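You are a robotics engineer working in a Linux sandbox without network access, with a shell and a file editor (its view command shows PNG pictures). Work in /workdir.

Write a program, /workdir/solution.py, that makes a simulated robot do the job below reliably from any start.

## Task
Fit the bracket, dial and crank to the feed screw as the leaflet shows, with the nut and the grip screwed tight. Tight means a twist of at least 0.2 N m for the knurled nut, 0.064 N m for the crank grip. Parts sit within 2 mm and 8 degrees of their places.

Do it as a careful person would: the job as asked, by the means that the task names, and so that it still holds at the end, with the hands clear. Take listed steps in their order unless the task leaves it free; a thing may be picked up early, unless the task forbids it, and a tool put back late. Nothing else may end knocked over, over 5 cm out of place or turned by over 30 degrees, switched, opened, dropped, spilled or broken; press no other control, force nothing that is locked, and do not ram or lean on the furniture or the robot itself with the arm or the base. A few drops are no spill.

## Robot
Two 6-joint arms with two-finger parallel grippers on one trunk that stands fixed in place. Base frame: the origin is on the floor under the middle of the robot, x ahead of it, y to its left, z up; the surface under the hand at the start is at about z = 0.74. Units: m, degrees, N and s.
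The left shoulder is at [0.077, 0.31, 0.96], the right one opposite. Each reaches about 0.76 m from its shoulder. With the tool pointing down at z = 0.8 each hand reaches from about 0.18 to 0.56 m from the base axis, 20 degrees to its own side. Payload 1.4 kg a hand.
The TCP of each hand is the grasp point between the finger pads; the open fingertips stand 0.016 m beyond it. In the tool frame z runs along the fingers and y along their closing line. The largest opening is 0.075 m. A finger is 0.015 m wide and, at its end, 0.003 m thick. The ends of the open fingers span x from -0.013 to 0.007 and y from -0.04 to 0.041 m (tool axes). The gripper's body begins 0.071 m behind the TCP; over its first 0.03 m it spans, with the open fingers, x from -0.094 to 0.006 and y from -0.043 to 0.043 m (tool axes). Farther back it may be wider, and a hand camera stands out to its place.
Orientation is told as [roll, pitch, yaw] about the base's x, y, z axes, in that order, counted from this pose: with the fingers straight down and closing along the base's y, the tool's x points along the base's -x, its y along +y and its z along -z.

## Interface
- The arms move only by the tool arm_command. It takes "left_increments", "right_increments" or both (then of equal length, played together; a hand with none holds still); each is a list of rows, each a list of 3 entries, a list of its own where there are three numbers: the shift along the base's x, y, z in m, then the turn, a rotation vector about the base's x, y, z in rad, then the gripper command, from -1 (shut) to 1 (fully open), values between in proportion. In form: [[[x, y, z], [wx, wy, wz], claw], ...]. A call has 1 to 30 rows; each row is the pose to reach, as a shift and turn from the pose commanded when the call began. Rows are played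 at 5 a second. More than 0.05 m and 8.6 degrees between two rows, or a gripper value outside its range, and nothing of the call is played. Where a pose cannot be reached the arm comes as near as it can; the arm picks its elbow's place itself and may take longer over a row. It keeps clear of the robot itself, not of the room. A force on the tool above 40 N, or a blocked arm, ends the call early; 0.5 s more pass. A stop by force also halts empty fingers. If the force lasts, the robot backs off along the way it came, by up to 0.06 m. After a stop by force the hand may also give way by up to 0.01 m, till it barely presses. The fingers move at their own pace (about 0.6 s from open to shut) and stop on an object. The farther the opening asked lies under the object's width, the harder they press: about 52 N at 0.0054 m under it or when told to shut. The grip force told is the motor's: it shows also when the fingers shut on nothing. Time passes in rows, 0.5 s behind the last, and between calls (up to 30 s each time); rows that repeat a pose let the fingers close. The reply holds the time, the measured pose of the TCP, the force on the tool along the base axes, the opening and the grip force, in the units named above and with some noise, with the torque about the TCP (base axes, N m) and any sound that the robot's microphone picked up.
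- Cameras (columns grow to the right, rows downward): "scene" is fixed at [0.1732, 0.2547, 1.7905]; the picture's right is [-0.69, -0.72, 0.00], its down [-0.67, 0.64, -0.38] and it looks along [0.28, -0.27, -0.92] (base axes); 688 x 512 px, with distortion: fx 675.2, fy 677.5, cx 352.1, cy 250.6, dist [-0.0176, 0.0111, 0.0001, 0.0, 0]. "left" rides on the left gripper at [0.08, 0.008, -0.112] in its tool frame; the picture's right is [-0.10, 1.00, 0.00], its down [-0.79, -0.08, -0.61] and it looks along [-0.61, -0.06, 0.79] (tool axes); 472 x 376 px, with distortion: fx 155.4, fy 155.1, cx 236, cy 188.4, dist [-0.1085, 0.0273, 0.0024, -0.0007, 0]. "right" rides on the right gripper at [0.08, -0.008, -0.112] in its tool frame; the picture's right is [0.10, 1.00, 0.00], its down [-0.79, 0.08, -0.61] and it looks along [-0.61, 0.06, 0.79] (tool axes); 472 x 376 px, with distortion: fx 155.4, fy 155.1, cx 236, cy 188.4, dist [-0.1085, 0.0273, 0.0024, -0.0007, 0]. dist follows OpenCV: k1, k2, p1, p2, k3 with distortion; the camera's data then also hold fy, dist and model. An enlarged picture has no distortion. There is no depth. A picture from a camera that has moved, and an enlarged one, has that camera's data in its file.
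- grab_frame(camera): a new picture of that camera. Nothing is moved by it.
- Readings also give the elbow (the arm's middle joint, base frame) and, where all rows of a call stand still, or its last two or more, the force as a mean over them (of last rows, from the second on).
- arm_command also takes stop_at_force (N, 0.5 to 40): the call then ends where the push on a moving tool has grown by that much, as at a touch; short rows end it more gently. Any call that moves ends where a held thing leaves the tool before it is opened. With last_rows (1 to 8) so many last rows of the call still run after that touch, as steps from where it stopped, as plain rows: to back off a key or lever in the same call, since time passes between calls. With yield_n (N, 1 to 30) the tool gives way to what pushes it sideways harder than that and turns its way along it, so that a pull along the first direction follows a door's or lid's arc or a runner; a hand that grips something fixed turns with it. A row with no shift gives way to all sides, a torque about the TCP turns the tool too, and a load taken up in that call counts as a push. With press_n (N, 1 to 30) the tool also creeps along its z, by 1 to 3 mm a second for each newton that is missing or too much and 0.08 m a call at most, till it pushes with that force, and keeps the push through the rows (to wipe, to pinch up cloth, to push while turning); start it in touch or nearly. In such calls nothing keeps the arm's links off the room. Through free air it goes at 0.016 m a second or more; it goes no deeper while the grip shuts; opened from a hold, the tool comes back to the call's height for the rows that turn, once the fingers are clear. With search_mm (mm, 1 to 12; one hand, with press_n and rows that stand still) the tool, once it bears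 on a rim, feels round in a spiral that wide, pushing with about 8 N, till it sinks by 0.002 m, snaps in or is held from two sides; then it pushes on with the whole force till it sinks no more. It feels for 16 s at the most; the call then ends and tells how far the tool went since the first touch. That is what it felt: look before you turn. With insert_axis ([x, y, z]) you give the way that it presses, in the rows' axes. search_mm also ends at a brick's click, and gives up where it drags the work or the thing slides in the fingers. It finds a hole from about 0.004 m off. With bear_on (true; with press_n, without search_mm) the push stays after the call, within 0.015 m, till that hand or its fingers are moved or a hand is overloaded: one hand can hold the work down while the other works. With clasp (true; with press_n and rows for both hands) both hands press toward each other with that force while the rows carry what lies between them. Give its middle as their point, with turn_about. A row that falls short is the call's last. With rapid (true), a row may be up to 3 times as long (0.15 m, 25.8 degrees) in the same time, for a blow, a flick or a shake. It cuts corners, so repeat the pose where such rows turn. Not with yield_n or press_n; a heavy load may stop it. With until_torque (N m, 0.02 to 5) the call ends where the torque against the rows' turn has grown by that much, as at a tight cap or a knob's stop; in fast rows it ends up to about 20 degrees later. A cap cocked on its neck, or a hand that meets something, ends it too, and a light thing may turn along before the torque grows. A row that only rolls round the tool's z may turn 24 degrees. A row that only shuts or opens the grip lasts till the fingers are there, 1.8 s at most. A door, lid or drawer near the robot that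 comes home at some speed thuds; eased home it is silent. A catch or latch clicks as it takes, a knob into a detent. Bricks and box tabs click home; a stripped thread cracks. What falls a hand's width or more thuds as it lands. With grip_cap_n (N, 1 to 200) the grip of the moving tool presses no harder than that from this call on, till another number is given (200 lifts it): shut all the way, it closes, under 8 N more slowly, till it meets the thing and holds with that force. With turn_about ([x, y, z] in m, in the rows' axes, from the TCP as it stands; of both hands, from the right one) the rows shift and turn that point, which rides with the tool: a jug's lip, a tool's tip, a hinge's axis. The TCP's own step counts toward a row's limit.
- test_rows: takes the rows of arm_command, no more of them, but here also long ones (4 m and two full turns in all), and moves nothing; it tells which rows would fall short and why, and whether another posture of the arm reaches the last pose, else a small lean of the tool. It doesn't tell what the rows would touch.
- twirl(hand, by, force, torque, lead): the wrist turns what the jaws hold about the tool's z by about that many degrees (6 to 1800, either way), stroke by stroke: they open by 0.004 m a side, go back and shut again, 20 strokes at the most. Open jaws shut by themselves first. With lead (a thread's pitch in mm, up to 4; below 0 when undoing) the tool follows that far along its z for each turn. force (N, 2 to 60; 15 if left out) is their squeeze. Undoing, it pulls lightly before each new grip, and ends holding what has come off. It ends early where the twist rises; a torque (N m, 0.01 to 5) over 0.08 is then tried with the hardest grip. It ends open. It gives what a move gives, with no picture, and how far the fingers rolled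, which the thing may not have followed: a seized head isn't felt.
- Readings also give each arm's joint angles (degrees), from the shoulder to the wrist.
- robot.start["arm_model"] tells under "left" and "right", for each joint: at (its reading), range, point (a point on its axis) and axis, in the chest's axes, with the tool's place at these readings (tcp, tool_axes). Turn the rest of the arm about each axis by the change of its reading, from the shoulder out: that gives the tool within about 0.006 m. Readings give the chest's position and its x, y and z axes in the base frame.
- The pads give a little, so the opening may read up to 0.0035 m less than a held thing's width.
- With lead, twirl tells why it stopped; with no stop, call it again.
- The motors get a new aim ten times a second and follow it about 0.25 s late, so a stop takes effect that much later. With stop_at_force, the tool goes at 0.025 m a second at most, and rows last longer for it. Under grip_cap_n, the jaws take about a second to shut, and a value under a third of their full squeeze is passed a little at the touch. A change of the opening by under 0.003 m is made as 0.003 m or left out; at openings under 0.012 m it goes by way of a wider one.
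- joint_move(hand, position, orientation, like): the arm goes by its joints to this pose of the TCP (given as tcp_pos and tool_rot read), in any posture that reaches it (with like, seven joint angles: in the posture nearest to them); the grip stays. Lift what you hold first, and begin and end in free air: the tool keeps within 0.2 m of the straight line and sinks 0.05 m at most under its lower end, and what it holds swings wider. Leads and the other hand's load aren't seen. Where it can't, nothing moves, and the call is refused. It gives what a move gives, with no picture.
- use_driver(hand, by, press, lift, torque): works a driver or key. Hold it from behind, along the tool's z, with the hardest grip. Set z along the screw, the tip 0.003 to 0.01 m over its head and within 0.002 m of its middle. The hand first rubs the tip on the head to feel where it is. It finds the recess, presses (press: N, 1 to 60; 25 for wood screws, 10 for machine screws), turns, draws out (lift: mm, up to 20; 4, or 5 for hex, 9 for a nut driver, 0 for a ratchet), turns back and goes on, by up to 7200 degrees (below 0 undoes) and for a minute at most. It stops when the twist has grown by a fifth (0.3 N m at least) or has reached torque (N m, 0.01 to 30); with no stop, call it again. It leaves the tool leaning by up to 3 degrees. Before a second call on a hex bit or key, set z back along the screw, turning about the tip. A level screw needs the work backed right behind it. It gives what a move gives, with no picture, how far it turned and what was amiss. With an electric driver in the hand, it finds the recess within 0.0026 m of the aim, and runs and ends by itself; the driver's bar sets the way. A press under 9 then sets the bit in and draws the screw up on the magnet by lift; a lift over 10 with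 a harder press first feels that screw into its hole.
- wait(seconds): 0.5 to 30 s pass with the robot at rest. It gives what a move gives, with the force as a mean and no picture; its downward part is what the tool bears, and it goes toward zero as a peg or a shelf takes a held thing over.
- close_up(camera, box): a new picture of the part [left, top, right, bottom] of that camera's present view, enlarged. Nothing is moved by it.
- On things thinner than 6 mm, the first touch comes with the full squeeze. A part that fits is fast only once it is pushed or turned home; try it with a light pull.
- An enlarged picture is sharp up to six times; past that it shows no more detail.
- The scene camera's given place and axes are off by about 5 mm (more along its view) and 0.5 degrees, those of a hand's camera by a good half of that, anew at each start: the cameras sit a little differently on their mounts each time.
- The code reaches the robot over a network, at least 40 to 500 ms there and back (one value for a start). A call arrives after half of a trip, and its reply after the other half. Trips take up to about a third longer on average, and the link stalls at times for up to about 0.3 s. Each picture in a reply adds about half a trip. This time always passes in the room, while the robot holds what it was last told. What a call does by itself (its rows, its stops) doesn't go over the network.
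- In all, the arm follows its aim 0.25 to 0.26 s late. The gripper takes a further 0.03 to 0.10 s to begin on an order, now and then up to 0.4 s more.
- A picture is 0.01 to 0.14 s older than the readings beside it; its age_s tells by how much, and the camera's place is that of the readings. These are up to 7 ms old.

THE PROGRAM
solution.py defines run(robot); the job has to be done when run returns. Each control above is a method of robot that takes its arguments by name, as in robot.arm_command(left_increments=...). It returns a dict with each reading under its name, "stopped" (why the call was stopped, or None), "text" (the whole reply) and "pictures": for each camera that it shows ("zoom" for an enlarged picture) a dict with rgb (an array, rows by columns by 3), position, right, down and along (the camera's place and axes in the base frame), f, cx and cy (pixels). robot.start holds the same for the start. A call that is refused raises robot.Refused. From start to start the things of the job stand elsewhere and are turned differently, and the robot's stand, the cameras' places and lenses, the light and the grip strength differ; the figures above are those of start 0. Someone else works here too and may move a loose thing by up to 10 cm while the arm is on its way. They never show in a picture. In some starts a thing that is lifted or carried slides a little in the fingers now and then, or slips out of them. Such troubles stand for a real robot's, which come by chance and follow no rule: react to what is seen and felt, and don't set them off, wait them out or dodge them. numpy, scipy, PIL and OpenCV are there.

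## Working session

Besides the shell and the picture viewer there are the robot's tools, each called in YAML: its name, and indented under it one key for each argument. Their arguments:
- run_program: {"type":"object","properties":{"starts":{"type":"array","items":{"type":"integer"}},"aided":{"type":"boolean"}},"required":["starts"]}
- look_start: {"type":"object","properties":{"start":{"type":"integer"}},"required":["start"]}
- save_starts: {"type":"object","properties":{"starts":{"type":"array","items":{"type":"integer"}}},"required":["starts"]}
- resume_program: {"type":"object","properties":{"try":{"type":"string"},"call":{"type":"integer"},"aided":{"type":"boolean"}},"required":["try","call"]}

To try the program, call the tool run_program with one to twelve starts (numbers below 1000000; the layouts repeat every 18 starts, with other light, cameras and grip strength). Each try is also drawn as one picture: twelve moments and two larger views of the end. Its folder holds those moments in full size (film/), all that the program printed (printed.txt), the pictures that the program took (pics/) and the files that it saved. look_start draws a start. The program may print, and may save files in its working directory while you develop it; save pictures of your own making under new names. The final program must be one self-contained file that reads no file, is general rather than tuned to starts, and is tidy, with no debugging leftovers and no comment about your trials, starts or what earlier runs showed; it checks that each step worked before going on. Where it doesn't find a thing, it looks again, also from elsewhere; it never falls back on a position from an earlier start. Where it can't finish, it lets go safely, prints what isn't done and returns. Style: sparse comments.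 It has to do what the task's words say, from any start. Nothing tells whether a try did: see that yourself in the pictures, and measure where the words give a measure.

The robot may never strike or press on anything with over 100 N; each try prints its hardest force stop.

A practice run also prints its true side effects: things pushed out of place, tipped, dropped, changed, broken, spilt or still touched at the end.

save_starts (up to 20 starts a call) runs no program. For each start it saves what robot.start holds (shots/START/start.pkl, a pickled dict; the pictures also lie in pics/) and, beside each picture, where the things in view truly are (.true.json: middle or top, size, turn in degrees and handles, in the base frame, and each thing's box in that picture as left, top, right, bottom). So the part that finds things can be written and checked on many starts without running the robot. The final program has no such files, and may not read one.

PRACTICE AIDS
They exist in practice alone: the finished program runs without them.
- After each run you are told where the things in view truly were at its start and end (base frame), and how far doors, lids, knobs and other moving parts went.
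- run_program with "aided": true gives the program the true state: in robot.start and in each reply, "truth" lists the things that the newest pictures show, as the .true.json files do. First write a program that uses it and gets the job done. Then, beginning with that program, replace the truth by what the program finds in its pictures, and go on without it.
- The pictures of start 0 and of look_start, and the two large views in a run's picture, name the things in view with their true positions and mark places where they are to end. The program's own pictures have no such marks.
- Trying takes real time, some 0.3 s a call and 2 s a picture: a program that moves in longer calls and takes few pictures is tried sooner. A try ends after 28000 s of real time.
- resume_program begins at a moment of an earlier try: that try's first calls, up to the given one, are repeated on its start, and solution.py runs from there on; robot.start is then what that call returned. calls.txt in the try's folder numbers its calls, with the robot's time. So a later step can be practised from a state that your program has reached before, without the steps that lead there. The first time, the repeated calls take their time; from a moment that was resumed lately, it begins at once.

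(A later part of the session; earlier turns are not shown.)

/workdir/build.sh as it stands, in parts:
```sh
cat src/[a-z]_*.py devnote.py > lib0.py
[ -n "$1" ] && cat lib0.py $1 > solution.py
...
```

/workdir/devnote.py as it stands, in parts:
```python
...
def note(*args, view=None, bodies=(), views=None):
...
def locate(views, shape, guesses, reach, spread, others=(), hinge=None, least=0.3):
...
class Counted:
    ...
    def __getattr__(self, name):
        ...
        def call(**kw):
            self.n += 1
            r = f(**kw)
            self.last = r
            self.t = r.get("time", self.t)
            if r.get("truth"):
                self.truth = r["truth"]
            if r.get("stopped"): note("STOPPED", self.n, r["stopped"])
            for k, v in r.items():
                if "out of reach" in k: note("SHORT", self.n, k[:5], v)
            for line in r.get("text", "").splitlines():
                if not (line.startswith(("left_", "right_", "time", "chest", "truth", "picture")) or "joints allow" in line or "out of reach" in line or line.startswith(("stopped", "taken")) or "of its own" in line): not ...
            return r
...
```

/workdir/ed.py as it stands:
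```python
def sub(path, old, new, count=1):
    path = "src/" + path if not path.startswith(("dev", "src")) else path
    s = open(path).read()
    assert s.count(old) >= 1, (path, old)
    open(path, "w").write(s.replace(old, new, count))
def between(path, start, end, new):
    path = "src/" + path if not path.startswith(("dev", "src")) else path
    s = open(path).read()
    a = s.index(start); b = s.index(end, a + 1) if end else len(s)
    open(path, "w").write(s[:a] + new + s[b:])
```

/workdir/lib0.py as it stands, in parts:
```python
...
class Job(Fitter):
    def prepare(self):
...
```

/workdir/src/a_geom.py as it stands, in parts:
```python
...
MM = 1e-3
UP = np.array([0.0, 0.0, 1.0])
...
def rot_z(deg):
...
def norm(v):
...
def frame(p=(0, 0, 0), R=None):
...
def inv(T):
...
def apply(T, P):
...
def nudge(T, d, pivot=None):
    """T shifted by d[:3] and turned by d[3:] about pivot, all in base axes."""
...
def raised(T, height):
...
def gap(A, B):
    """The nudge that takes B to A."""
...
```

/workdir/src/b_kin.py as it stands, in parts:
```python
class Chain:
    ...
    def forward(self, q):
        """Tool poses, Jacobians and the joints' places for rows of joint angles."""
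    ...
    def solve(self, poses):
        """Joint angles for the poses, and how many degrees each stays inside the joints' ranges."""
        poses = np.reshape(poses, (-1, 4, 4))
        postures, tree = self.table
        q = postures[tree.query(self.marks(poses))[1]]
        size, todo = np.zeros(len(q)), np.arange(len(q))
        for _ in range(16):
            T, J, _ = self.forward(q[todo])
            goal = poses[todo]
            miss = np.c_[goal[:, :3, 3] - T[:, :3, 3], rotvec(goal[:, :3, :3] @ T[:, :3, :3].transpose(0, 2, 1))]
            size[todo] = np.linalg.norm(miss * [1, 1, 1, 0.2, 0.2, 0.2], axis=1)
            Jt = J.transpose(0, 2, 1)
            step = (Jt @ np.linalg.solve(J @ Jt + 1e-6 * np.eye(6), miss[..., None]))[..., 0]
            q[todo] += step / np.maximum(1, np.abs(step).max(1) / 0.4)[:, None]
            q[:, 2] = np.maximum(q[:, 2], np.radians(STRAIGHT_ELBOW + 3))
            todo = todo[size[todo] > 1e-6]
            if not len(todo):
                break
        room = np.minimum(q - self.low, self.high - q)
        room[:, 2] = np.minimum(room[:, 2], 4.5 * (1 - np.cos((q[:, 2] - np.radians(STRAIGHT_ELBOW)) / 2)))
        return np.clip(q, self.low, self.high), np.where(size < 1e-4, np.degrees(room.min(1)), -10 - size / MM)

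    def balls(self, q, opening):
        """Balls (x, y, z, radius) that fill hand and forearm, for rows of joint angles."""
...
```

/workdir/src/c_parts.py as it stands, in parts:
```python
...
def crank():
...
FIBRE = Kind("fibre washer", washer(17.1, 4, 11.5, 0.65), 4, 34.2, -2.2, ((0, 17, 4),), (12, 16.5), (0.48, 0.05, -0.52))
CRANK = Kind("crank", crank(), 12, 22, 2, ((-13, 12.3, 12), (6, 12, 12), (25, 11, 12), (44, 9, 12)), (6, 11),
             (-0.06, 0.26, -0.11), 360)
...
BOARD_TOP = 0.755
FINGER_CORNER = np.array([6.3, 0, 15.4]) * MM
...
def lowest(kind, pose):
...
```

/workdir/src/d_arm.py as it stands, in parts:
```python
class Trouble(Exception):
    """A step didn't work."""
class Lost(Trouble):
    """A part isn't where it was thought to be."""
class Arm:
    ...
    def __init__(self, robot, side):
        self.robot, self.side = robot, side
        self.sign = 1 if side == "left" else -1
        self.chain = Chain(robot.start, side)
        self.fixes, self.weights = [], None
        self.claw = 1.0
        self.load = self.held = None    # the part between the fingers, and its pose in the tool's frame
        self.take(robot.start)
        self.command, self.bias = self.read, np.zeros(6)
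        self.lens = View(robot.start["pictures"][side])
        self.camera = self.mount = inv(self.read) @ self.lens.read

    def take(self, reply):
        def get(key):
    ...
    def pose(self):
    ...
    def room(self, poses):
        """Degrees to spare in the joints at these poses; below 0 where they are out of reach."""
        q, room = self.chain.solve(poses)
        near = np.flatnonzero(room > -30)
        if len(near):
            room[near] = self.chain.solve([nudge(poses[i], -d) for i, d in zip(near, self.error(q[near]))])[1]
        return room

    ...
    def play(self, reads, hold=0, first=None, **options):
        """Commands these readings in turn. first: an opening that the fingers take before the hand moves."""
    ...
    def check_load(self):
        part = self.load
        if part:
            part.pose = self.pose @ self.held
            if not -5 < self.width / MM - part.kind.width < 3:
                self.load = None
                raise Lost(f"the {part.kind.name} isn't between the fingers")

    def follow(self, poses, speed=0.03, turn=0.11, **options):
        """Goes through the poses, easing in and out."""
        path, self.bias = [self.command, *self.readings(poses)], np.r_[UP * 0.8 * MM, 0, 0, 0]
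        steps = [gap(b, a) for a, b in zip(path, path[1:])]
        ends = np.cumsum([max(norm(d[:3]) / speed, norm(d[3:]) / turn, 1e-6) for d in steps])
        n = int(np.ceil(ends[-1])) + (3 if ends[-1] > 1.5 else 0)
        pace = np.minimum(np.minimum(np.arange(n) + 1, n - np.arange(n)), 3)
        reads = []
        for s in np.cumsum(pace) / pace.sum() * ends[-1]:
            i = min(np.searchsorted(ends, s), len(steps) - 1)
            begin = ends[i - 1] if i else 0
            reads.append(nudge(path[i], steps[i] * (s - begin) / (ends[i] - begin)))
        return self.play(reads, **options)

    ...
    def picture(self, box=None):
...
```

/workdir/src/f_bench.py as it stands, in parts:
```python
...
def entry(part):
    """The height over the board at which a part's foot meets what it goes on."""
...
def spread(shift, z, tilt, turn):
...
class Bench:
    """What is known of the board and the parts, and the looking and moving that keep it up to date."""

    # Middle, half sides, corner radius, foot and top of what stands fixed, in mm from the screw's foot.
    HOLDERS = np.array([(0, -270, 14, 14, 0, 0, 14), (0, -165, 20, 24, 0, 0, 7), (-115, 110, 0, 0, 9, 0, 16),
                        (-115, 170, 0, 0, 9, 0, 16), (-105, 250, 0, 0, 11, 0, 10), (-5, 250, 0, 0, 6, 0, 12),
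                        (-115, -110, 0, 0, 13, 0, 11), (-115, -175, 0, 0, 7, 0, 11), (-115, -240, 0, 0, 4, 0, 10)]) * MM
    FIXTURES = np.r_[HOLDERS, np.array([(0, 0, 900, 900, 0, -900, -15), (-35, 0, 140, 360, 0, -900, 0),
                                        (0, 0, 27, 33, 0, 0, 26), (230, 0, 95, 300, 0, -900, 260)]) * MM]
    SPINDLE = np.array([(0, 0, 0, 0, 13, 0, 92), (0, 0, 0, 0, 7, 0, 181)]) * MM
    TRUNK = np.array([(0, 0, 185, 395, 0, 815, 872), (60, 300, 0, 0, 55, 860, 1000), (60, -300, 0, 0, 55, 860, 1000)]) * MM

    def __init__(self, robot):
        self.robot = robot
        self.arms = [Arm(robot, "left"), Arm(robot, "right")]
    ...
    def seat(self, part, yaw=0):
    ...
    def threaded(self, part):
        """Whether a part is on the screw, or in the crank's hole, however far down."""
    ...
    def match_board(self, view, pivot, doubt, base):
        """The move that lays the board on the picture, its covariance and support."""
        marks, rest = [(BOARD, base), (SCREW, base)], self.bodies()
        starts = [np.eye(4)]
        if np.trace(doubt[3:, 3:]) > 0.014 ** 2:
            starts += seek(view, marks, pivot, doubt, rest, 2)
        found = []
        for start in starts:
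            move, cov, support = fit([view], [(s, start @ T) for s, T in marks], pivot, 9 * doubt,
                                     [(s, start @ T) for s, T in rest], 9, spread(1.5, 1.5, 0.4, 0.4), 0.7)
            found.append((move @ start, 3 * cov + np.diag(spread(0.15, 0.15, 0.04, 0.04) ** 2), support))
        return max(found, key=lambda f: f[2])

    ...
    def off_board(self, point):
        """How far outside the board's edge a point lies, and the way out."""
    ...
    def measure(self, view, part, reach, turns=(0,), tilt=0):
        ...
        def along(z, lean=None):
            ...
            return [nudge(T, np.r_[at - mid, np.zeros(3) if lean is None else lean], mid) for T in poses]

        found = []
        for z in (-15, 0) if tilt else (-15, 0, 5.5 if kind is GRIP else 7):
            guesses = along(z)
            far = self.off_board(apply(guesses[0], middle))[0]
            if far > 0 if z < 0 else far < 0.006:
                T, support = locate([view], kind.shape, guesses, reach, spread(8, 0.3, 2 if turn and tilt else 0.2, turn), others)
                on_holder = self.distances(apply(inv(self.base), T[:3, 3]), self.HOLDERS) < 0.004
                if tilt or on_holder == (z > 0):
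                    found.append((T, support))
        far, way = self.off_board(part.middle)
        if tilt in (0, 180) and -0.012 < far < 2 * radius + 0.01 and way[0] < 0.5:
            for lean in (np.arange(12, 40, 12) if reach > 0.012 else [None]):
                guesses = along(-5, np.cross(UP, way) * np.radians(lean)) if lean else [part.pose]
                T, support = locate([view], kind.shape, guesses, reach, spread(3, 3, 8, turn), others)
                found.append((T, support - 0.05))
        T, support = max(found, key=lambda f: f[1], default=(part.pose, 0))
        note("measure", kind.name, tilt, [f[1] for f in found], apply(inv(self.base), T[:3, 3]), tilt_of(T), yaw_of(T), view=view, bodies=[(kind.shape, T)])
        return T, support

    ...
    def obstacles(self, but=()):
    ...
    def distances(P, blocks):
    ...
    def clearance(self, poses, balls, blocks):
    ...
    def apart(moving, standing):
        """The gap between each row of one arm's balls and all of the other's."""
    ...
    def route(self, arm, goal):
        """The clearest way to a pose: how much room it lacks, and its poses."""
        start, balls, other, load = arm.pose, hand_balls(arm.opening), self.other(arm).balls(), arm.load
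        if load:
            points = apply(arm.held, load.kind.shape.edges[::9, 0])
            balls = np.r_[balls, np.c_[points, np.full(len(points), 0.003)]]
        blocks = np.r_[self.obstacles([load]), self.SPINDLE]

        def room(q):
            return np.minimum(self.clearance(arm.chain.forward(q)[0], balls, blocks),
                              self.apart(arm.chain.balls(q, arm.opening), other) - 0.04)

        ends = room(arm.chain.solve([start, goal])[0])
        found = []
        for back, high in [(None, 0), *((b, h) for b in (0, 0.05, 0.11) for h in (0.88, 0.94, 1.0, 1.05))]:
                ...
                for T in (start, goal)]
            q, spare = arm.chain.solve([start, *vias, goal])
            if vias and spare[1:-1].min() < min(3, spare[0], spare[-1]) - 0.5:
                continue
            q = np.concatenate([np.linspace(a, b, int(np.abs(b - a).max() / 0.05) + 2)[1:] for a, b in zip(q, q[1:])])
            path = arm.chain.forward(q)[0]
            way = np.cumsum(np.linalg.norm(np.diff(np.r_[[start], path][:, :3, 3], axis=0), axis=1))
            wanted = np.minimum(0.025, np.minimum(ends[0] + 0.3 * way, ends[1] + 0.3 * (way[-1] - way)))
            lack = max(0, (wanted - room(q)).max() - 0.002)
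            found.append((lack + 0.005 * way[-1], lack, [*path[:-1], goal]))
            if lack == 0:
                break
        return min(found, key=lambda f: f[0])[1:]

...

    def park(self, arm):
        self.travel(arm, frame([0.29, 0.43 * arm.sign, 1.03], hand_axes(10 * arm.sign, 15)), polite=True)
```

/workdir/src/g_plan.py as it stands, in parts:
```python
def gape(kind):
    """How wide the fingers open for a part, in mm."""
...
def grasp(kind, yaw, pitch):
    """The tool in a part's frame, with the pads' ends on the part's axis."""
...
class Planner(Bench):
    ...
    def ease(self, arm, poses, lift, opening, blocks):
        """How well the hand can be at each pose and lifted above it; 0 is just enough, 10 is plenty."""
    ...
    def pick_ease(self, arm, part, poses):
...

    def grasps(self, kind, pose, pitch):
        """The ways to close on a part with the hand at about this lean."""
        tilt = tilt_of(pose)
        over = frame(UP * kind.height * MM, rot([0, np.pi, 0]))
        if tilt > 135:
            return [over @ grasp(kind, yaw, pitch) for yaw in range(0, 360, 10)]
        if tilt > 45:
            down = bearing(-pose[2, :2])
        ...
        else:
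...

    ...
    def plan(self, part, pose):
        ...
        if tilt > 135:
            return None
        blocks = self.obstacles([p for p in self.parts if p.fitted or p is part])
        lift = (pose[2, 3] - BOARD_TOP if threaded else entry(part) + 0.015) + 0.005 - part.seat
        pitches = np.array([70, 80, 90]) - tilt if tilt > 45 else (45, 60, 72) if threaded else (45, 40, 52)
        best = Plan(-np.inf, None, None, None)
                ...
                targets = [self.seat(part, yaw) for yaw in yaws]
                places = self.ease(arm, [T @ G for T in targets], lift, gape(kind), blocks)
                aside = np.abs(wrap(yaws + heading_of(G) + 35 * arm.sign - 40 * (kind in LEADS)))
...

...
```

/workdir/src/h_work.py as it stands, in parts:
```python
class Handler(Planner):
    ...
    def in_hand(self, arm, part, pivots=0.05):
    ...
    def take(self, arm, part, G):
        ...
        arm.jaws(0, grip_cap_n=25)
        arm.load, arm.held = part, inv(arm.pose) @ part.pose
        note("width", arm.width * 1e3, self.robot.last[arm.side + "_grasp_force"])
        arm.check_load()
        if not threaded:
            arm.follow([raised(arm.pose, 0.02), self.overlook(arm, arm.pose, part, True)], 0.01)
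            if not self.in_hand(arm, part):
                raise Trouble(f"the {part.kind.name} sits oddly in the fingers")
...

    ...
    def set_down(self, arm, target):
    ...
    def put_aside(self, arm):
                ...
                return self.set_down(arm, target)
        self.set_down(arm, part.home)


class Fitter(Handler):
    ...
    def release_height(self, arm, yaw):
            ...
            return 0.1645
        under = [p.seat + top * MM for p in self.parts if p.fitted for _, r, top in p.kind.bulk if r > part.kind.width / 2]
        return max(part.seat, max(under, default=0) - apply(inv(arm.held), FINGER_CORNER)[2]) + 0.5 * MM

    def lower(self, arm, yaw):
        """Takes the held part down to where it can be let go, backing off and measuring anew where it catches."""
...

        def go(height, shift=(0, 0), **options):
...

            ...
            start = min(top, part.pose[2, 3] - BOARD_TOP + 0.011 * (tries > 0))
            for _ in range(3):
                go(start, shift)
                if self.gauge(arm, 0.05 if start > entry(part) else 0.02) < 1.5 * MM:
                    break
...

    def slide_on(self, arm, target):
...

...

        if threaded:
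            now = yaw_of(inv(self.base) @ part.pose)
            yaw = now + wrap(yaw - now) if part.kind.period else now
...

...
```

```bash
cd /workdir; for s in 36 37; do echo == $s; grep "TRIAL\|TROUBLE\|STOPPED\|TEXT\|SHORT\| width " runs/032_start$s/notes.txt | cut -c1-170; done; grep -B14 -A3 "STOPPED" runs/032_start37/notes.txt | cut -c1-200 | head -70
```

```text
== 36
8s width 23.0 25.5
9s TRIAL 22 45 25 0 miss [0.2 -0.3 0.6] widths [21.4 21.4 21.4] 25.3 slid [0.0 0.0]
9s TRIAL 22 45 25 -1.500 miss [0.3 0.0 0.8] widths [21.6 21.6 21.6] 23.5 slid [0.0 0.0]
10s TRIAL 22 45 25 3 miss [1.0 -1.0 0.1] widths [16.9 16.9 16.9] 22.0 slid [-30.5 -0.9]
10s width 23.0 26.1
11s TRIAL 19 45 25 0 miss [0.2 -0.1 0.8] widths [22.0 22.0 22.0] 23.2 slid [0.0 0.0]
11s TRIAL 25 45 25 0 miss [0.1 -1.3 0.9] widths [20.6 20.6 20.6] 25.1 slid [-3.6 -0.2]
11s TRIAL 28 45 25 0 miss [0.5 -0.0 0.8] widths [20.3 20.3 20.3] 21.4 slid [-2.2 0.1]
12s TRIAL 32 45 25 0 miss [0.5 0.3 0.6] widths [20.2 20.2 20.2] 23.5 slid [0.0 0.0]
12s TRIAL 16 45 25 0 miss [0.4 0.1 0.4] widths [22.4 22.4 22.4] 21.2 slid [0.0 0.0]
12s TRIAL 13 45 25 0 miss [0.2 -0.8 0.5] widths [23.0 23.0 23.0] 24.8 slid [-1.4 -0.4]
13s TRIAL 10 45 25 0 miss [1.5 1.1 0.1] widths [23.2 23.2 23.2] 24.7 slid [0.0 0.0]
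13s TRIAL 6 45 25 0 miss [-0.2 -0.4 1.1] widths [23.5 23.5 23.5] 25.8 slid [0.0 -0.2]
14s TRIAL 22 45 12 0 miss [-0.3 -0.2 1.1] widths [17.2 17.2 17.2] 11.6 slid [-33.6 0.8]
14s width 23.0 25.0
15s TRIAL 22 45 200 0 miss [0.8 -0.4 0.8] widths [19.9 19.9 19.9] 52.2 slid [-8.1 -0.1]
15s TRIAL 22 52 25 0 miss [0.5 -0.4 0.1] widths [20.2 20.2 20.2] 24.6 slid [-6.7 0.5]
16s TRIAL 16 52 25 0 miss [0.5 0.1 0.3] widths [20.4 20.4 20.4] 25.0 slid [-12.5 -0.1]
17s width 23.0 25.3
18s TRIAL 22 30 25 0 miss [0.5 0.5 -0.0] widths [21.7 21.7 21.7] 26.0 slid [-0.9 0.5]
== 37
1s SHORT 2 right row 1 (row 1: joint 4 at its end (1 is at the shoulder); short by 0.005 m and 0.0 degrees)
11s width 23.1 22.6
12s TRIAL 22 45 25 0 miss [1.0 1.2 -0.0] widths [21.1 21.1 21.1] 22.0 slid [-1.7 1.0]
13s TRIAL 22 45 25 -1.500 miss [0.0 0.8 0.1] widths [21.6 21.6 21.6] 21.7 slid [-0.4 1.4]
13s TRIAL 22 45 25 3 miss [0.1 0.6 1.3] widths [17.8 17.8 17.8] 21.7 slid [-21.9 2.1]
13s width 18.0 20.9
15s STOPPED 157 stopped in row 23 (right hand): the force on the tool passed its limit at 70 N (the readings are from after the stop); the commanded pose is now the measu
15s SHORT 157 right row 22 (row 22: the arm would meet the robot's body; short by 0.02 m and 3.0 degrees)
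15s TEXT 157 stops so far: 1, the hardest at 70 N
15s TROUBLE the crank isn't between the fingers
15s TEXT 158 stops so far: 1, the hardest at 70 N
15s TEXT 159 stops so far: 1, the hardest at 70 N
15s TEXT 161 stops so far: 1, the hardest at 70 N
16s TEXT 162 stops so far: 1, the hardest at 70 N
16s TEXT 165 stops so far: 1, the hardest at 70 N
16s TEXT 166 stops so far: 1, the hardest at 70 N
16s TEXT 167 stops so far: 1, the hardest at 70 N
16s TEXT 168 stops so far: 1, the hardest at 70 N
16s TEXT 170 stops so far: 1, the hardest at 70 N
16s width 19.8 21.1
16s TEXT 171 stops so far: 1, the hardest at 70 N
18s TEXT 173 stops so far: 1, the hardest at 70 N
18s TEXT 176 stops so far: 1, the hardest at 70 N
18s TEXT 177 stops so far: 1, the hardest at 70 N
18s TEXT 178 stops so far: 1, the hardest at 70 N
18s TEXT 179 stops so far: 1, the hardest at 70 N
18s TEXT 180 stops so far: 1, the hardest at 70 N
18s TEXT 182 stops so far: 1, the hardest at 70 N
18s TEXT 183 stops so far: 1, the hardest at 70 N
18s TEXT 186 stops so far: 1, the hardest at 70 N
18s TEXT 187 stops so far: 1, the hardest at 70 N
18s TEXT 188 stops so far: 1, the hardest at 70 N
18s TEXT 189 stops so far: 1, the hardest at 70 N
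18s TEXT 190 stops so far: 1, the hardest at 70 N
18s TEXT 192 stops so far: 1, the hardest at 70 N
18s TEXT 193 stops so far: 1, the hardest at 70 N
19s STOPPED 195 stopped in row 1 (right hand): the held thing left the tool; the commanded pose is now the measured one
19s TEXT 195 stops so far: 1, the hardest at 70 N
19s TEXT 196 stops so far: 1, the hardest at 70 N
19s TEXT 197 stops so far: 1, the hardest at 70 N
19s TRIAL 25 45 25 0 miss [0.4 0.9 1.1] widths [0.0 0.0 0.0] 29.7 slid [-35.7 2.4]
19s TEXT 199 stops so far: 1, the hardest at 70 N
19s TEXT 200 stops so far: 1, the hardest at 70 N
19s TEXT 202 stops so far: 1, the hardest at 70 N
19s TEXT 203 stops so far: 1, the hardest at 70 N
19s TEXT 206 stops so far: 1, the hardest at 70 N
19s TEXT 207 stops so far: 1, the hardest at 70 N
19s TEXT 208 stops so far: 1, the hardest at 70 N
19s TEXT 209 stops so far: 1, the hardest at 70 N
19s TEXT 210 stops so far: 1, the hardest at 70 N
19s TEXT 212 stops so far: 1, the hardest at 70 N
19s width 18.7 21.8
19s TEXT 213 stops so far: 1, the hardest at 70 N
21s TROUBLE the crank sits oddly in the fingers
21s TEXT 215 stops so far: 1, the hardest at 70 N
21s TEXT 216 stops so far: 1, the hardest at 70 N
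21s TEXT 218 stops so far: 1, the hardest at 70 N
21s TEXT 219 stops so far: 1, the hardest at 70 N
21s TEXT 222 stops so far: 1, the hardest at 70 N
21s TEXT 223 stops so far: 1, the hardest at 70 N
21s TEXT 224 stops so far: 1, the hardest at 70 N
21s TEXT 225 stops so far: 1, the hardest at 70 N
21s TEXT 226 stops so far: 1, the hardest at 70 N
21s TEXT 228 stops so far: 1, the hardest at 70 N
21s width 23.1 22.3
21s STOPPED 229 stopped in row 6 (right hand): the held thing left the tool; the commanded pose is now the measured one
21s TEXT 229 stops so far: 1, the hardest at 70 N
21s TROUBLE the crank isn't between the fingers
21s TEXT 230 stops so far: 1, the hardest at 70 N
21s TEXT 231 stops so far: 1, the hardest at 70 N
21s TEXT 233 stops so far: 1, the hardest at 70 N
21s TEXT 234 stops so far: 1, the hardest at 70 N
22s TEXT 237 stops so far: 1, the hardest at 70 N
22s TEXT 238 stops so far: 1, the hardest at 70 N
22s TEXT 239 stops so far: 1, the hardest at 70 N
22s TEXT 240 stops so far: 1, the hardest at 70 N
22s TEXT 241 stops so far: 1, the hardest at 70 N
22s TEXT 243 stops so far: 1, the hardest at 70 N
22s width 23.1 22.2
22s TEXT 244 stops so far: 1, the hardest at 70 N
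22s TEXT 246 stops so far: 1, the hardest at 70 N
22s TEXT 249 stops so far: 1, the hardest at 70 N
22s TEXT 250 stops so far: 1, the hardest at 70 N
22s TEXT 251 stops so far: 1, the hardest at 70 N
22s TEXT 252 stops so far: 1, the hardest at 70 N
22s TEXT 253 stops so far: 1, the hardest at 70 N
22s TEXT 254 stops so far: 1, the hardest at 70 N
22s TEXT 255 stops so far: 1, the hardest at 70 N
22s TEXT 257 stops so far: 1, the hardest at 70 N
22s TEXT 258 stops so far: 1, the hardest at 70 N
22s TEXT 261 stops so far: 1, the hardest at 70 N
22s TEXT 262 stops so far: 1, the hardest at 70 N
22s TEXT 263 stops so far: 1, the hardest at 70 N
22s TEXT 264 stops so far: 1, the hardest at 70 N
22s TEXT 265 stops so far: 1, the hardest at 70 N
23s TEXT 267 stops so far: 1, the hardest at 70 N
23s TEXT 268 stops so far: 1, the hardest at 70 N
23s TEXT 269 stops so far: 1, the hardest at 70 N
23s TEXT 271 stops so far: 1, the hardest at 70 N
23s TEXT 272 stops so far: 1, the hardest at 70 N
23s TEXT 273 stops so far: 1, the hardest at 70 N
23s TRIAL 16 45 25 0 miss [0.4 0.5 0.8] widths [20.7 20.7 20.7] 20.9 slid [-10.7 1.5]
23s TEXT 275 stops so far: 1, the hardest at 70 N
23s TEXT 276 stops so far: 1, the hardest at 70 N
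23s TEXT 278 stops so far: 1, the hardest at 70 N
23s TEXT 279 stops so far: 1, the hardest at 70 N
23s TEXT 282 stops so far: 1, the hardest at 70 N
23s TEXT 283 stops so far: 1, the hardest at 70 N
23s TEXT 284 stops so far: 1, the hardest at 70 N
23s TEXT 285 stops so far: 1, the hardest at 70 N
23s TEXT 286 stops so far: 1, the hardest at 70 N
23s TEXT 288 stops so far: 1, the hardest at 70 N
23s TEXT 289 stops so far: 1, the hardest at 70 N
23s TEXT 291 stops so far: 1, the hardest at 70 N
23s TEXT 292 stops so far: 1, the hardest at 70 N
23s TEXT 293 stops so far: 1, the hardest at 70 N
23s TRIAL 13 45 25 0 miss [1.1 0.2 0.3] widths [20.5 20.2 18.3] 22.2 slid [-29.2 -0.5]
23s TEXT 295 stops so far: 1, the hardest at 70 N
23s TEXT 296 stops so far: 1, the hardest at 70 N
23s TEXT 298 stops so far: 1, the hardest at 70 N
23s TEXT 299 stops so far: 1, the hardest at 70 N
24s TEXT 302 stops so far: 1, the hardest at 70 N
24s TEXT 303 stops so far: 1, the hardest at 70 N
24s TEXT 304 stops so far: 1, the hardest at 70 N
24s TEXT 305 stops so far: 1, the hardest at 70 N
24s TEXT 306 stops so far: 1, the hardest at 70 N
24s TEXT 308 stops so far: 1, the hardest at 70 N
24s TEXT 309 stops so far: 1, the hardest at 70 N
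24s TEXT 311 stops so far: 1, the hardest at 70 N
24s width 22.4 21.6
24s TEXT 312 stops so far: 1, the hardest at 70 N
24s TEXT 314 stops so far: 1, the hardest at 70 N
24s TEXT 317 stops so far: 1, the hardest at 70 N
24s TEXT 318 stops so far: 1, the hardest at 70 N
24s TEXT 319 stops so far: 1, the hardest at 70 N
24s TEXT 320 stops so far: 1, the hardest at 70 N
24s TEXT 321 stops so far: 1, the hardest at 70 N
24s TEXT 322 stops so far: 1, the hardest at 70 N
24s TEXT 323 stops so far: 1, the hardest at 70 N
24s TEXT 325 stops so far: 1, the hardest at 70 N
25s TEXT 328 stops so far: 1, the hardest at 70 N
25s TEXT 329 stops so far: 1, the hardest at 70 N
25s TEXT 330 stops so far: 1, the hardest at 70 N
25s TEXT 331 stops so far: 1, the hardest at 70 N
25s TEXT 332 stops so far: 1, the hardest at 70 N
25s TEXT 334 stops so far: 1, the hardest at 70 N
25s TEXT 336 stops so far: 1, the hardest at 70 N
25s TEXT 337 stops so far: 1, the hardest at 70 N
25s TEXT 338 stops so far: 1, the hardest at 70 N
25s TRIAL 10 45 25 0 miss [0.1 -0.9 0.8] widths [23.5 23.5 23.5] 22.2 slid [0.9 -0.5]
25s TEXT 340 stops so far: 1, the hardest at 70 N
25s TEXT 341 stops so far: 1, the hardest at 70 N
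25s TEXT 343 stops so far: 1, the hardest at 70 N
25s TEXT 346 stops so far: 1, the hardest at 70 N
25s TEXT 347 stops so far: 1, the hardest at 70 N
25s TEXT 348 stops so far: 1, the hardest at 70 N
25s TEXT 349 stops so far: 1, the hardest at 70 N
25s TEXT 350 stops so far: 1, the hardest at 70 N
25s TEXT 352 stops so far: 1, the hardest at 70 N
25s TEXT 353 stops so far: 1, the hardest at 70 N
25s TEXT 354 stops so far: 1, the hardest at 70 N
25s TRIAL 6 45 25 0 miss [1.3 -0.4 0.7] widths [23.5 23.5 23.5] 23.1 slid [0.0 0.0]
25s TEXT 356 stops so far: 1, the hardest at 70 N
25s TEXT 357 stops so far: 1, the hardest at 70 N
25s TEXT 359 stops so far: 1, the hardest at 70 N
25s TEXT 360 stops so far: 1, the hardest at 70 N
26s TEXT 363 stops so far: 1, the hardest at 70 N
26s TEXT 364 stops so far: 1, the hardest at 70 N
26s TEXT 365 stops so far: 1, the hardest at 70 N
26s TEXT 366 stops so far: 1, the hardest at 70 N
26s TEXT 367 stops so far: 1, the hardest at 70 N
26s TEXT 369 stops so far: 1, the hardest at 70 N
26s TEXT 370 stops so far: 1, the hardest at 70 N
26s TEXT 371 stops so far: 1, the hardest at 70 N
26s TRIAL 22 45 12 0 miss [0.3 0.7 0.7] widths [20.5 20.5 20.5] 8.000 slid [-10.3 0.1]
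26s TEXT 373 stops so far: 1, the hardest at 70 N
26s TEXT 374 stops so far: 1, the hardest at 70 N
26s TEXT 376 stops so far: 1, the hardest at 70 N
26s TEXT 377 stops so far: 1, the hardest at 70 N
26s TEXT 380 stops so far: 1, the hardest at 70 N
26s TEXT 381 stops so far: 1, the hardest at 70 N
26s TEXT 382 stops so far: 1, the hardest at 70 N
26s TEXT 383 stops so far: 1, the hardest at 70 N
26s TEXT 384 stops so far: 1, the hardest at 70 N
26s TEXT 386 stops so far: 1, the hardest at 70 N
26s TEXT 387 stops so far: 1, the hardest at 70 N
26s TEXT 388 stops so far: 1, the hardest at 70 N
26s TRIAL 22 45 200 0 miss [-0.0 0.6 0.1] widths [21.1 21.1 21.1] 57.9 slid [0.0 0.0]
26s TEXT 390 stops so far: 1, the hardest at 70 N
26s TEXT 391 stops so far: 1, the hardest at 70 N
26s TEXT 393 stops so far: 1, the hardest at 70 N
26s TEXT 394 stops so far: 1, the hardest at 70 N
27s TEXT 397 stops so far: 1, the hardest at 70 N
27s TEXT 398 stops so far: 1, the hardest at 70 N
27s TEXT 399 stops so far: 1, the hardest at 70 N
27s TEXT 400 stops so far: 1, the hardest at 70 N
27s TEXT 401 stops so far: 1, the hardest at 70 N
27s TEXT 403 stops so far: 1, the hardest at 70 N
27s TEXT 404 stops so far: 1, the hardest at 70 N
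27s TEXT 405 stops so far: 1, the hardest at 70 N
27s TRIAL 22 52 25 0 miss [0.4 0.8 -0.1] widths [4.0 0.0 0.0] 35.1 slid [-42.5 2.0]
27s TEXT 407 stops so far: 1, the hardest at 70 N
27s TEXT 408 stops so far: 1, the hardest at 70 N
27s TEXT 410 stops so far: 1, the hardest at 70 N
27s TEXT 411 stops so far: 1, the hardest at 70 N
27s TEXT 414 stops so far: 1, the hardest at 70 N
27s TEXT 415 stops so far: 1, the hardest at 70 N
27s TEXT 416 stops so far: 1, the hardest at 70 N
27s TEXT 417 stops so far: 1, the hardest at 70 N
27s TEXT 418 stops so far: 1, the hardest at 70 N
27s TEXT 420 stops so far: 1, the hardest at 70 N
27s width 23.1 22.8
28s TEXT 421 stops so far: 1, the hardest at 70 N
28s TEXT 423 stops so far: 1, the hardest at 70 N
28s TEXT 426 stops so far: 1, the hardest at 70 N
28s TEXT 427 stops so far: 1, the hardest at 70 N
28s TEXT 428 stops so far: 1, the hardest at 70 N
28s TEXT 429 stops so far: 1, the hardest at 70 N
28s TEXT 430 stops so far: 1, the hardest at 70 N
28s TEXT 431 stops so far: 1, the hardest at 70 N
28s TEXT 433 stops so far: 1, the hardest at 70 N
28s TEXT 434 stops so far: 1, the hardest at 70 N
28s TEXT 437 stops so far: 1, the hardest at 70 N
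28s TEXT 438 stops so far: 1, the hardest at 70 N
28s TEXT 439 stops so far: 1, the hardest at 70 N
28s TEXT 440 stops so far: 1, the hardest at 70 N
28s TEXT 441 stops so far: 1, the hardest at 70 N
29s STOPPED 443 stopped in row 1 (right hand): the held thing left the tool; the commanded pose is now the measured one
29s TEXT 443 stops so far: 1, the hardest at 70 N
29s TEXT 444 stops so far: 1, the hardest at 70 N
29s TEXT 445 stops so far: 1, the hardest at 70 N
29s TRIAL 16 52 25 0 miss [0.1 1.3 0.4] widths [5.9 0.0 0.0] 11.6 slid [-52.0 -0.5]
29s TEXT 447 stops so far: 1, the hardest at 70 N
29s TEXT 448 stops so far: 1, the hardest at 70 N
29s TEXT 450 stops so far: 1, the hardest at 70 N
29s TEXT 451 stops so far: 1, the hardest at 70 N
29s TEXT 454 stops so far: 1, the hardest at 70 N
29s TEXT 455 stops so far: 1, the hardest at 70 N
29s TEXT 456 stops so far: 1, the hardest at 70 N
29s TEXT 457 stops so far: 1, the hardest at 70 N
29s TEXT 458 stops so far: 1, the hardest at 70 N
29s TEXT 460 stops so far: 1, the hardest at 70 N
29s width 20.7 21.1
29s TEXT 461 stops so far: 1, the hardest at 70 N
29s TROUBLE the crank isn't between the fingers
29s TEXT 462 stops so far: 1, the hardest at 70 N
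29s TEXT 463 stops so far: 1, the hardest at 70 N
13s look right 0.531 [-1.2 -2.6 1.3 0.4 0.2 -0.0] #67
13s measure crank 0 (0.781) [-86.3 -310.2 -0.0] 0.008 -151.8 #68
13s moved [-2.2 4.2 -0.0 -0.0 0.0 0.2]
13s   glide 0.046 [0.6 -0.3 -0.6 0.3 -0.6 -0.1] [0.2 -0.1 0.6] [-0.2 -1.4 2.4]
13s   glide 0.038 [0.8 1.0 0.2 0.2 -0.6 -0.0] [0.4 0.2 0.7] [0.1 0.3 3.5]
13s   glide 0.031 [0.3 0.0 -0.1 0.2 -0.6 -0.1] [0.5 0.3 0.6] [0.4 1.1 3.2]
13s   glide 0.025 [0.1 -0.3 -0.3 0.2 -0.6 -0.1] [0.5 0.2 0.5] [0.4 -0.5 3.6]
13s   glide 0.017 [1.0 0.7 0.7 0.3 -0.7 -0.0] [0.8 0.4 0.8] [-0.8 -0.5 2.7]
13s   glide 0.018 [0.3 -0.6 -0.4 0.2 -0.4 -0.2] [0.9 0.2 0.7] [0.2 -1.0 -2.6]
13s held 0.868 [0.7 0.4 -0.3 -0.0 -0.0 0.0] at [-85.4 -310.3 -0.1] 0.103 #69
13s width 18.0 20.9
15s held 0.605 [14.2 8.3 -9.6 -15.9 29.6 0.2] at [-76.0 -303.7 23.3] 34.4 #70
15s grasp miss [-5.7 -0.2 19.1 0.3 33.0 -0.1]
15s travel right [334.7 -218.7 777.4] 0.026
15s STOPPED 157 stopped in row 23 (right hand): the force on the tool passed its limit at 70 N (the readings are from after the stop); the commanded pose is now the measured one
15s SHORT 157 right row 22 (row 22: the arm would meet the robot's body; short by 0.02 m and 3.0 degrees)
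15s TEXT 157 stops so far: 1, the hardest at 70 N
15s TROUBLE the crank isn't between the fingers
--
18s TEXT 187 stops so far: 1, the hardest at 70 N
18s   glide 0.038 [-1.4 -0.7 0.3 0.0 -0.1 0.2] [-0.7 -0.2 1.1] [-0.1 0.2 3.1]
18s TEXT 188 stops so far: 1, the hardest at 70 N
18s   glide 0.031 [-0.4 -0.7 0.6 0.0 -0.4 0.1] [-0.8 -0.4 1.3] [0.2 0.3 2.6]
18s TEXT 189 stops so far: 1, the hardest at 70 N
18s   glide 0.024 [-0.1 0.1 0.3 0.1 -0.3 0.3] [-0.8 -0.4 1.4] [-1.1 0.4 2.0]
18s TEXT 190 stops so far: 1, the hardest at 70 N
18s   glide 0.017 [-0.1 0.7 0.5 0.1 -0.4 0.3] [-0.9 -0.2 1.5] [-0.2 0.3 2.6]
18s held 0.858 [0.6 -0.3 -1.9 -0.1 0.2 0.0] at [-91.8 -304.4 -1.5] 0.167 #81
18s TEXT 192 stops so far: 1, the hardest at 70 N
18s   glide 0.017 [-0.3 -1.0 -1.3 0.1 0.0 0.2] [-1.0 -0.5 1.1] [0.6 -0.8 3.6]
18s TEXT 193 stops so far: 1, the hardest at 70 N
19s   glide 0.017 [-0.2 0.1 -0.8 0.1 0.2 0.3] [-1.0 -0.5 0.9] [0.1 0.2 3.8]
19s held 0.864 [0.1 0.9 -0.4 -0.0 0.0 0.0] at [-91.9 -303.8 -1.5] 0.226 #82
19s STOPPED 195 stopped in row 1 (right hand): the held thing left the tool; the commanded pose is now the measured one
19s TEXT 195 stops so far: 1, the hardest at 70 N
19s TEXT 196 stops so far: 1, the hardest at 70 N
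19s TEXT 197 stops so far: 1, the hardest at 70 N
--
21s moved [-1.4 3.0 0.0 0.0 -0.0 -0.5]
21s TEXT 222 stops so far: 1, the hardest at 70 N
21s   glide 0.044 [-0.2 0.4 0.5 0.4 -0.7 -0.4] [-0.0 0.1 0.9] [-1.9 -0.4 1.1]
21s TEXT 223 stops so far: 1, the hardest at 70 N
21s   glide 0.038 [0.5 -0.0 -0.1 0.1 -0.4 -0.3] [0.1 0.1 0.9] [0.0 -1.4 3.0]
21s TEXT 224 stops so far: 1, the hardest at 70 N
21s   glide 0.030 [1.0 -0.3 1.0 0.3 -0.8 -0.2] [0.4 -0.0 1.2] [-2.0 -0.6 2.0]
21s TEXT 225 stops so far: 1, the hardest at 70 N
21s   glide 0.025 [-0.1 -0.0 -0.5 0.3 -0.7 -0.1] [0.4 -0.0 1.1] [-0.7 -0.7 3.3]
21s TEXT 226 stops so far: 1, the hardest at 70 N
21s   glide 0.017 [0.5 0.9 0.1 0.3 -0.6 0.0] [0.6 0.2 1.1] [0.4 1.7 2.6]
21s held 0.882 [-0.6 -0.0 -0.3 -0.0 0.0 -0.0] at [-48.5 -278.6 0.1] 0.117 #90
21s TEXT 228 stops so far: 1, the hardest at 70 N
21s width 23.1 22.3
21s STOPPED 229 stopped in row 6 (right hand): the held thing left the tool; the commanded pose is now the measured one
21s TEXT 229 stops so far: 1, the hardest at 70 N
21s TROUBLE the crank isn't between the fingers
21s TEXT 230 stops so far: 1, the hardest at 70 N
--
28s look right 0.517 [-1.1 -1.3 1.5 0.0 -0.2 -0.0] #144
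28s measure crank 0 (0.811) [-105.8 -316.1 0.0] 0.014 -150.4 #145
28s moved [1.6 0.1 0.0 0.0 -0.0 -0.1]
28s TEXT 437 stops so far: 1, the hardest at 70 N
28s   glide 0.044 [0.4 0.8 0.7 0.4 -0.5 -0.4] [0.1 0.2 1.0] [-1.7 -0.6 3.0]
28s TEXT 438 stops so far: 1, the hardest at 70 N
28s   glide 0.038 [0.5 -0.4 0.2 0.2 -0.4 -0.5] [0.3 0.1 1.1] [1.4 -1.7 2.9]
28s TEXT 439 stops so far: 1, the hardest at 70 N
28s   glide 0.031 [0.4 0.1 -0.1 0.2 -0.4 -0.4] [0.4 0.1 1.0] [-0.8 0.3 3.4]
28s TEXT 440 stops so far: 1, the hardest at 70 N
28s   glide 0.024 [0.0 0.1 0.0 0.2 -0.4 -0.4] [0.4 0.2 1.0] [0.0 -0.7 3.2]
28s TEXT 441 stops so far: 1, the hardest at 70 N
28s   glide 0.017 [-0.1 0.1 -0.8 0.2 -0.3 -0.4] [0.4 0.2 0.8] [1.4 -0.8 3.8]
```

```bash
cd /workdir && python3 - <<'EOF'
from ed import *
sub("devnote.py", 'line.startswith(("stopped", "taken"))', 'line.startswith(("stopped", "taken", "stops so far"))')
sub("c_parts.py", "crank(), 12, 22, 2,", "crank(), 12, 22, -2.5,")
sub("f_bench.py", "(0, -165, 20, 24, 0, 0, 7), (-115, 110, 0, 0, 9, 0, 16),\n                        (-115, 170, 0, 0, 9, 0, 16), (-105, 250, 0, 0, 11, 0, 10), (-5, 250, 0, 0, 6, 0, 12),\n",
    "(0, -145, 20, 4, 0, 0, 7), (0, -185, 20, 4, 0, 0, 7),\n                        (-115, 110, 0, 0, 9, 0, 16), (-115, 170, 0, 0, 9, 0, 16), (-105, 250, 0, 0, 11, 0, 10),\n                        (-5, 250, 0, 0, 6, 0, 12),")
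sub("b_kin.py", "-10 - size / MM)", "-1 - size / 0.003)")
sub("d_arm.py", "room > -30", "room > -12")
between("d_arm.py", "            if not -5 < self.width", "    def follow", '''            if self.width < 0.4 * part.kind.width * MM:
                self.load = None
                raise Lost(f"the {part.kind.name} has left the fingers")

''')
sub("d_arm.py", "ends = np.cumsum([max(norm(d[:3]) / speed, norm(d[3:]) / turn, 1e-6) for d in steps])",
    "shifts, turns = np.linalg.norm(np.reshape(steps, (-1, 2, 3)), axis=2).T\n        ends = np.cumsum(np.maximum(shifts / speed, turns / turn) + 1e-6)")
sub("d_arm.py", "        self.load = self.held = None    # the part between the fingers, and its pose in the tool's frame\n",
    "        self.load = self.held = None    # the part between the fingers, and its pose in the tool's frame\n        self.taken = None               # the tool's pose when it closed on that part\n")

between("f_bench.py", '        """The clearest way to a pose', "        start, balls", '''        """The clearest way to a pose: its poses, and how far each keeps from the things around."""
''')
between("f_bench.py", "        def room(q):", "        found = []\n        for back", '''        def room(q):
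            clear = self.clearance(arm.chain.forward(q)[0], balls, blocks)
            return clear, np.minimum(clear, self.apart(arm.chain.balls(q, arm.opening), other) - 0.04)

        ends = room(arm.chain.solve([start, goal])[0])[1]
''')
between("f_bench.py", "            lack = max(0, (wanted - room(q))", "    def park", '''            clear, free = room(q)
            lack = max(0, (wanted - free).max() - 0.002)
            found.append((lack + 0.005 * way[-1], [*path[:-1], goal], clear))
            if lack == 0:
                break
        return min(found, key=lambda f: f[0])[1:]

    def travel(self, arm, goal, polite=False):
        """Takes the hand to a pose, slowly where it passes close. The other hand makes room, unless polite."""
        other = self.other(arm)
        if arm.room([goal])[0] < -5:
            raise Trouble(f"the {arm.side} arm can't reach where it has to go")
        for _ in range(3):
            if norm(gap(goal, arm.pose) * [1, 1, 1, 0.1, 0.1, 0.1]) < 0.008:
                return
            path, clear = self.route(arm, goal)
            if not polite and self.apart(arm.balls(path), other.balls()).min() < 0.075:
                self.park(other)
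                path, clear = self.route(arm, goal)
            note("travel", arm.side, goal[:3, 3], clear[[0, clear.argmin(), -1]])
            if clear.min() < min(clear[0], 0) - 0.002:
                raise Trouble(f"the {arm.side} arm has no clear way")
            pace = np.clip(0.25 + clear / 0.05, 0.3, 1)
            stopped = arm.follow(path, 0.03 * pace, 0.11 * pace, hold=2)
            if not stopped or norm(gap(goal, arm.pose)[:3]) < 0.012:
                return
            if "other arm" not in stopped or polite:
                break
            self.park(other)
        raise Trouble(f"the {arm.side} arm was stopped on its way: {stopped}")

''')
between("f_bench.py", "                on_holder = self.distances", "        T, support = max(found", '''                spots = apply(inv(self.base) @ T, [(x * MM, 0, 0) for x, _, _ in kind.bulk]) * [1, 1, 0]
                aside = self.distances(spots, self.HOLDERS).min()
                if tilt or (aside < 0.004) == (z > 0):
                    found.append((T, support))
                if not tilt and z == 0 and aside < radius and support < 0.8:
                    T, support = locate([view], kind.shape, along(3.5), reach, spread(3, 3, 6, turn), others)
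                    found.append((T, support - 0.08))
        far, way = self.off_board(part.middle)
        if tilt in (0, 180) and -0.012 < far < 2 * radius + 0.01 and way[0] < 0.5:
            for lean in (np.arange(12, 40, 12) if reach > 0.012 else [None]):
                guesses = along(-5, np.cross(UP, way) * np.radians(lean)) if lean else [part.pose]
                T, support = locate([view], kind.shape, guesses, reach, spread(3, 3, 8, turn), others)
                found.append((T, support - 0.05))
''')

sub("h_work.py", '''        arm.load, arm.held = part, inv(arm.pose) @ part.pose
        note("width", arm.width * 1e3, self.robot.last[arm.side + "_grasp_force"])
        arm.check_load()
''', '''        note("width", arm.width * 1e3, self.robot.last[arm.side + "_grasp_force"])
        if not -4 < arm.width / MM - part.kind.width < 3:
            raise Lost(f"the fingers didn't close on the {part.kind.name}")
        arm.load, arm.held, arm.taken = part, inv(arm.pose) @ part.pose, arm.pose
''')
sub("h_work.py", '''        self.set_down(arm, part.home)
''', '''        back = arm.taken @ arm.held
        self.set_down(arm, raised(back, max(0, lowest(part.kind, part.home) - lowest(part.kind, back))))
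''')
between("h_work.py", "        under = [p.seat", "    def lower", '''        x, y, z = apply(inv(arm.held), FINGER_CORNER)
        aside = np.hypot(np.hypot(x, y) / MM, part.kind.width / 2)
        under = [p.seat + top * MM for p in self.parts if p.fitted for _, r, top in p.kind.bulk if r > aside - 3]
        return max(part.seat, max(under, default=0) - z) + 0.5 * MM

    def check_hold(self, arm, yaw):
        part = arm.load
        if self.place_ease(arm, part, [self.seat(part, yaw) @ inv(arm.held)], part.pose)[0] < -3:
            raise Trouble(f"the {part.kind.name} has shifted too far in the fingers")

''')
sub("h_work.py", '''            for _ in range(3):
                go(start, shift)''', '''            for _ in range(3):
                self.check_hold(arm, yaw)
                go(start, shift)''')
sub("h_work.py", '''        if threaded:
            now = yaw_of''', '''        self.check_hold(arm, yaw)
        if threaded:
            now = yaw_of''')
sub("g_plan.py", '''    def grasps(self''', '''    def place_ease(self, arm, part, poses, start):
        """The ease of hand poses that hold a part on its seat, for a part that comes from the pose `start`."""
        top = start[2, 3] - BOARD_TOP if self.threaded(part) else entry(part) + 0.015
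        blocks = self.obstacles([p for p in self.parts if p.fitted or p is part])
        return self.ease(arm, poses, top + 0.005 - part.seat, gape(part.kind), blocks)

    def grasps(self''')
sub("g_plan.py", '''    def place_ease(self, arm, part, poses, start):
        """The ease of hand poses that hold a part on its seat, for a part that comes from the pose `start`."""
        top = start[2, 3]''', '''    def place_ease(self, arm, part, poses):
        """The ease of hand poses that hold a part on its seat."""
        top = part.pose[2, 3]''')
sub("h_work.py", "@ inv(arm.held)], part.pose)[0] < -3", "@ inv(arm.held)])[0] < -3")
between("g_plan.py", "        blocks = self.obstacles([p for p in self.parts if p.fitted or p is part])\n        lift =", "        pitches =", "")
sub("g_plan.py", "places = self.ease(arm, [T @ G for T in targets], lift, gape(kind), blocks)", "places = self.place_ease(arm, part, [T @ G for T in targets])")
EOF
grep -n "def plan(" -A22 src/g_plan.py | head -12; grep -n "HOLDERS = " -A4 src/f_bench.py
cat > e23.py <<'EOF'


def run(robot):
    job = Job(Counted(robot)); job.prepare()
    p, arm = job.crank, job.arms[1]
    def G_at(x, pitch, dz=0):
        return nudge(grasp(CRANK, 180, pitch), np.r_[(x - 22) * MM, 0, dz * MM, 0, 0, 0])
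    def true_pose(z):
        th = job.robot.truth
        th = th.get("things", []) if isinstance(th, dict) else th
        t = [t for t in th if "crank arm" in t["name"]][0]
        return frame([*t["centre"][:2], BOARD_TOP + z], rot_z(t["yaw"])) @ frame([-0.0137, 0, 0])
    arm.picture(); home = p.pose
    for x, pitch, dz in [(22, 45, 0), (22, 45, -1.5), (22, 45, 1.5), (22, 50, 0), (22, 40, 0), (19, 45, 0), (22, 45, 0), (22, 52, 0), (22, 52, 1.5)]:
        G = G_at(x, pitch, dz)
        if job.pick_ease(arm, p, [p.pose @ G])[0] < -1:
            note("TRIAL skip", x, pitch, dz); continue
        job.take(arm, p, G); w = [arm.width]; h0 = arm.held
        for _ in range(2):
            arm.play([arm.command] * 10); w.append(arm.width)
        job.in_hand(arm, p)
        note("TRIAL", x, pitch, dz, "widths", np.array(w), "miss", gap(inv(h0), G), "later", gap(inv(arm.held), inv(h0)))
        job.set_down(arm, home)
EOF
sh build.sh e23.py; python3 t10.py 1 5 9 10 15 16 | cut -d'|' -f1,3,7
```

```text
71:    def plan(self, part, pose):
72-        """The best way to take the part from that pose straight to the screw."""
73-        kind, tilt, threaded = part.kind, tilt_of(pose), self.threaded(part)
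74-        if tilt > 135:
75-            return None
76-        pitches = np.array([70, 80, 90]) - tilt if tilt > 45 else (45, 60, 72) if threaded else (45, 40, 52)
77-        best = Plan(-np.inf, None, None, None)
78-        for arm, pitch in product(self.arms, pitches):
79-            grasps = self.grasps(kind, pose, pitch)[:1 if tilt > 45 else None]
80-            picks = self.pick_ease(arm, part, [pose @ G for G in grasps])
81-            for i in np.argsort(-picks)[:None if kind.period else 1]:
82-                if picks[i] < max(0, best.merit - 2):
37:    HOLDERS = np.array([(0, -270, 14, 14, 0, 0, 14), (0, -145, 20, 4, 0, 0, 7), (0, -185, 20, 4, 0, 0, 7),
38-                        (-115, 110, 0, 0, 9, 0, 16), (-115, 170, 0, 0, 9, 0, 16), (-105, 250, 0, 0, 11, 0, 10),
39-                        (-5, 250, 0, 0, 6, 0, 12),                        (-115, -110, 0, 0, 13, 0, 11), (-115, -175, 0, 0, 7, 0, 11), (-115, -240, 0, 0, 4, 0, 10)]) * MM
40-    FIXTURES = np.r_[HOLDERS, np.array([(0, 0, 900, 900, 0, -900, -15), (-35, 0, 140, 360, 0, -900, 0),
41-                                        (0, 0, 27, 33, 0, 0, 26), (230, 0, 95, 300, 0, -900, 260)]) * MM]
1 TH r12 p45 60>30|TH l12 p40 0>-40|CR r10 p45 90>90
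5 TH l12 p45 -20>-40|TH l12 p45 -20>-40|CR [r6 p52 90>30]r18 p72 30>90
9 TH l12 p45 -10>-40|TH l12 p45 0>-40|CR [r9 p45 90>30]r16 p60 30>90
10 TH r12 p45 40>30|TH r12 p45 40>30|CR [r2 p40 90>30]r12 p72 30>90
15 TH r12 p45 50>30|TH l12 p45 -20>-40|CR [r9 p45 90>30]r14 p45 30>90
16 TH l12 p45 -20>-40|TH l12 p45 -10>-40|CR [r9 p45 90>30]r19 p60 30>90
```

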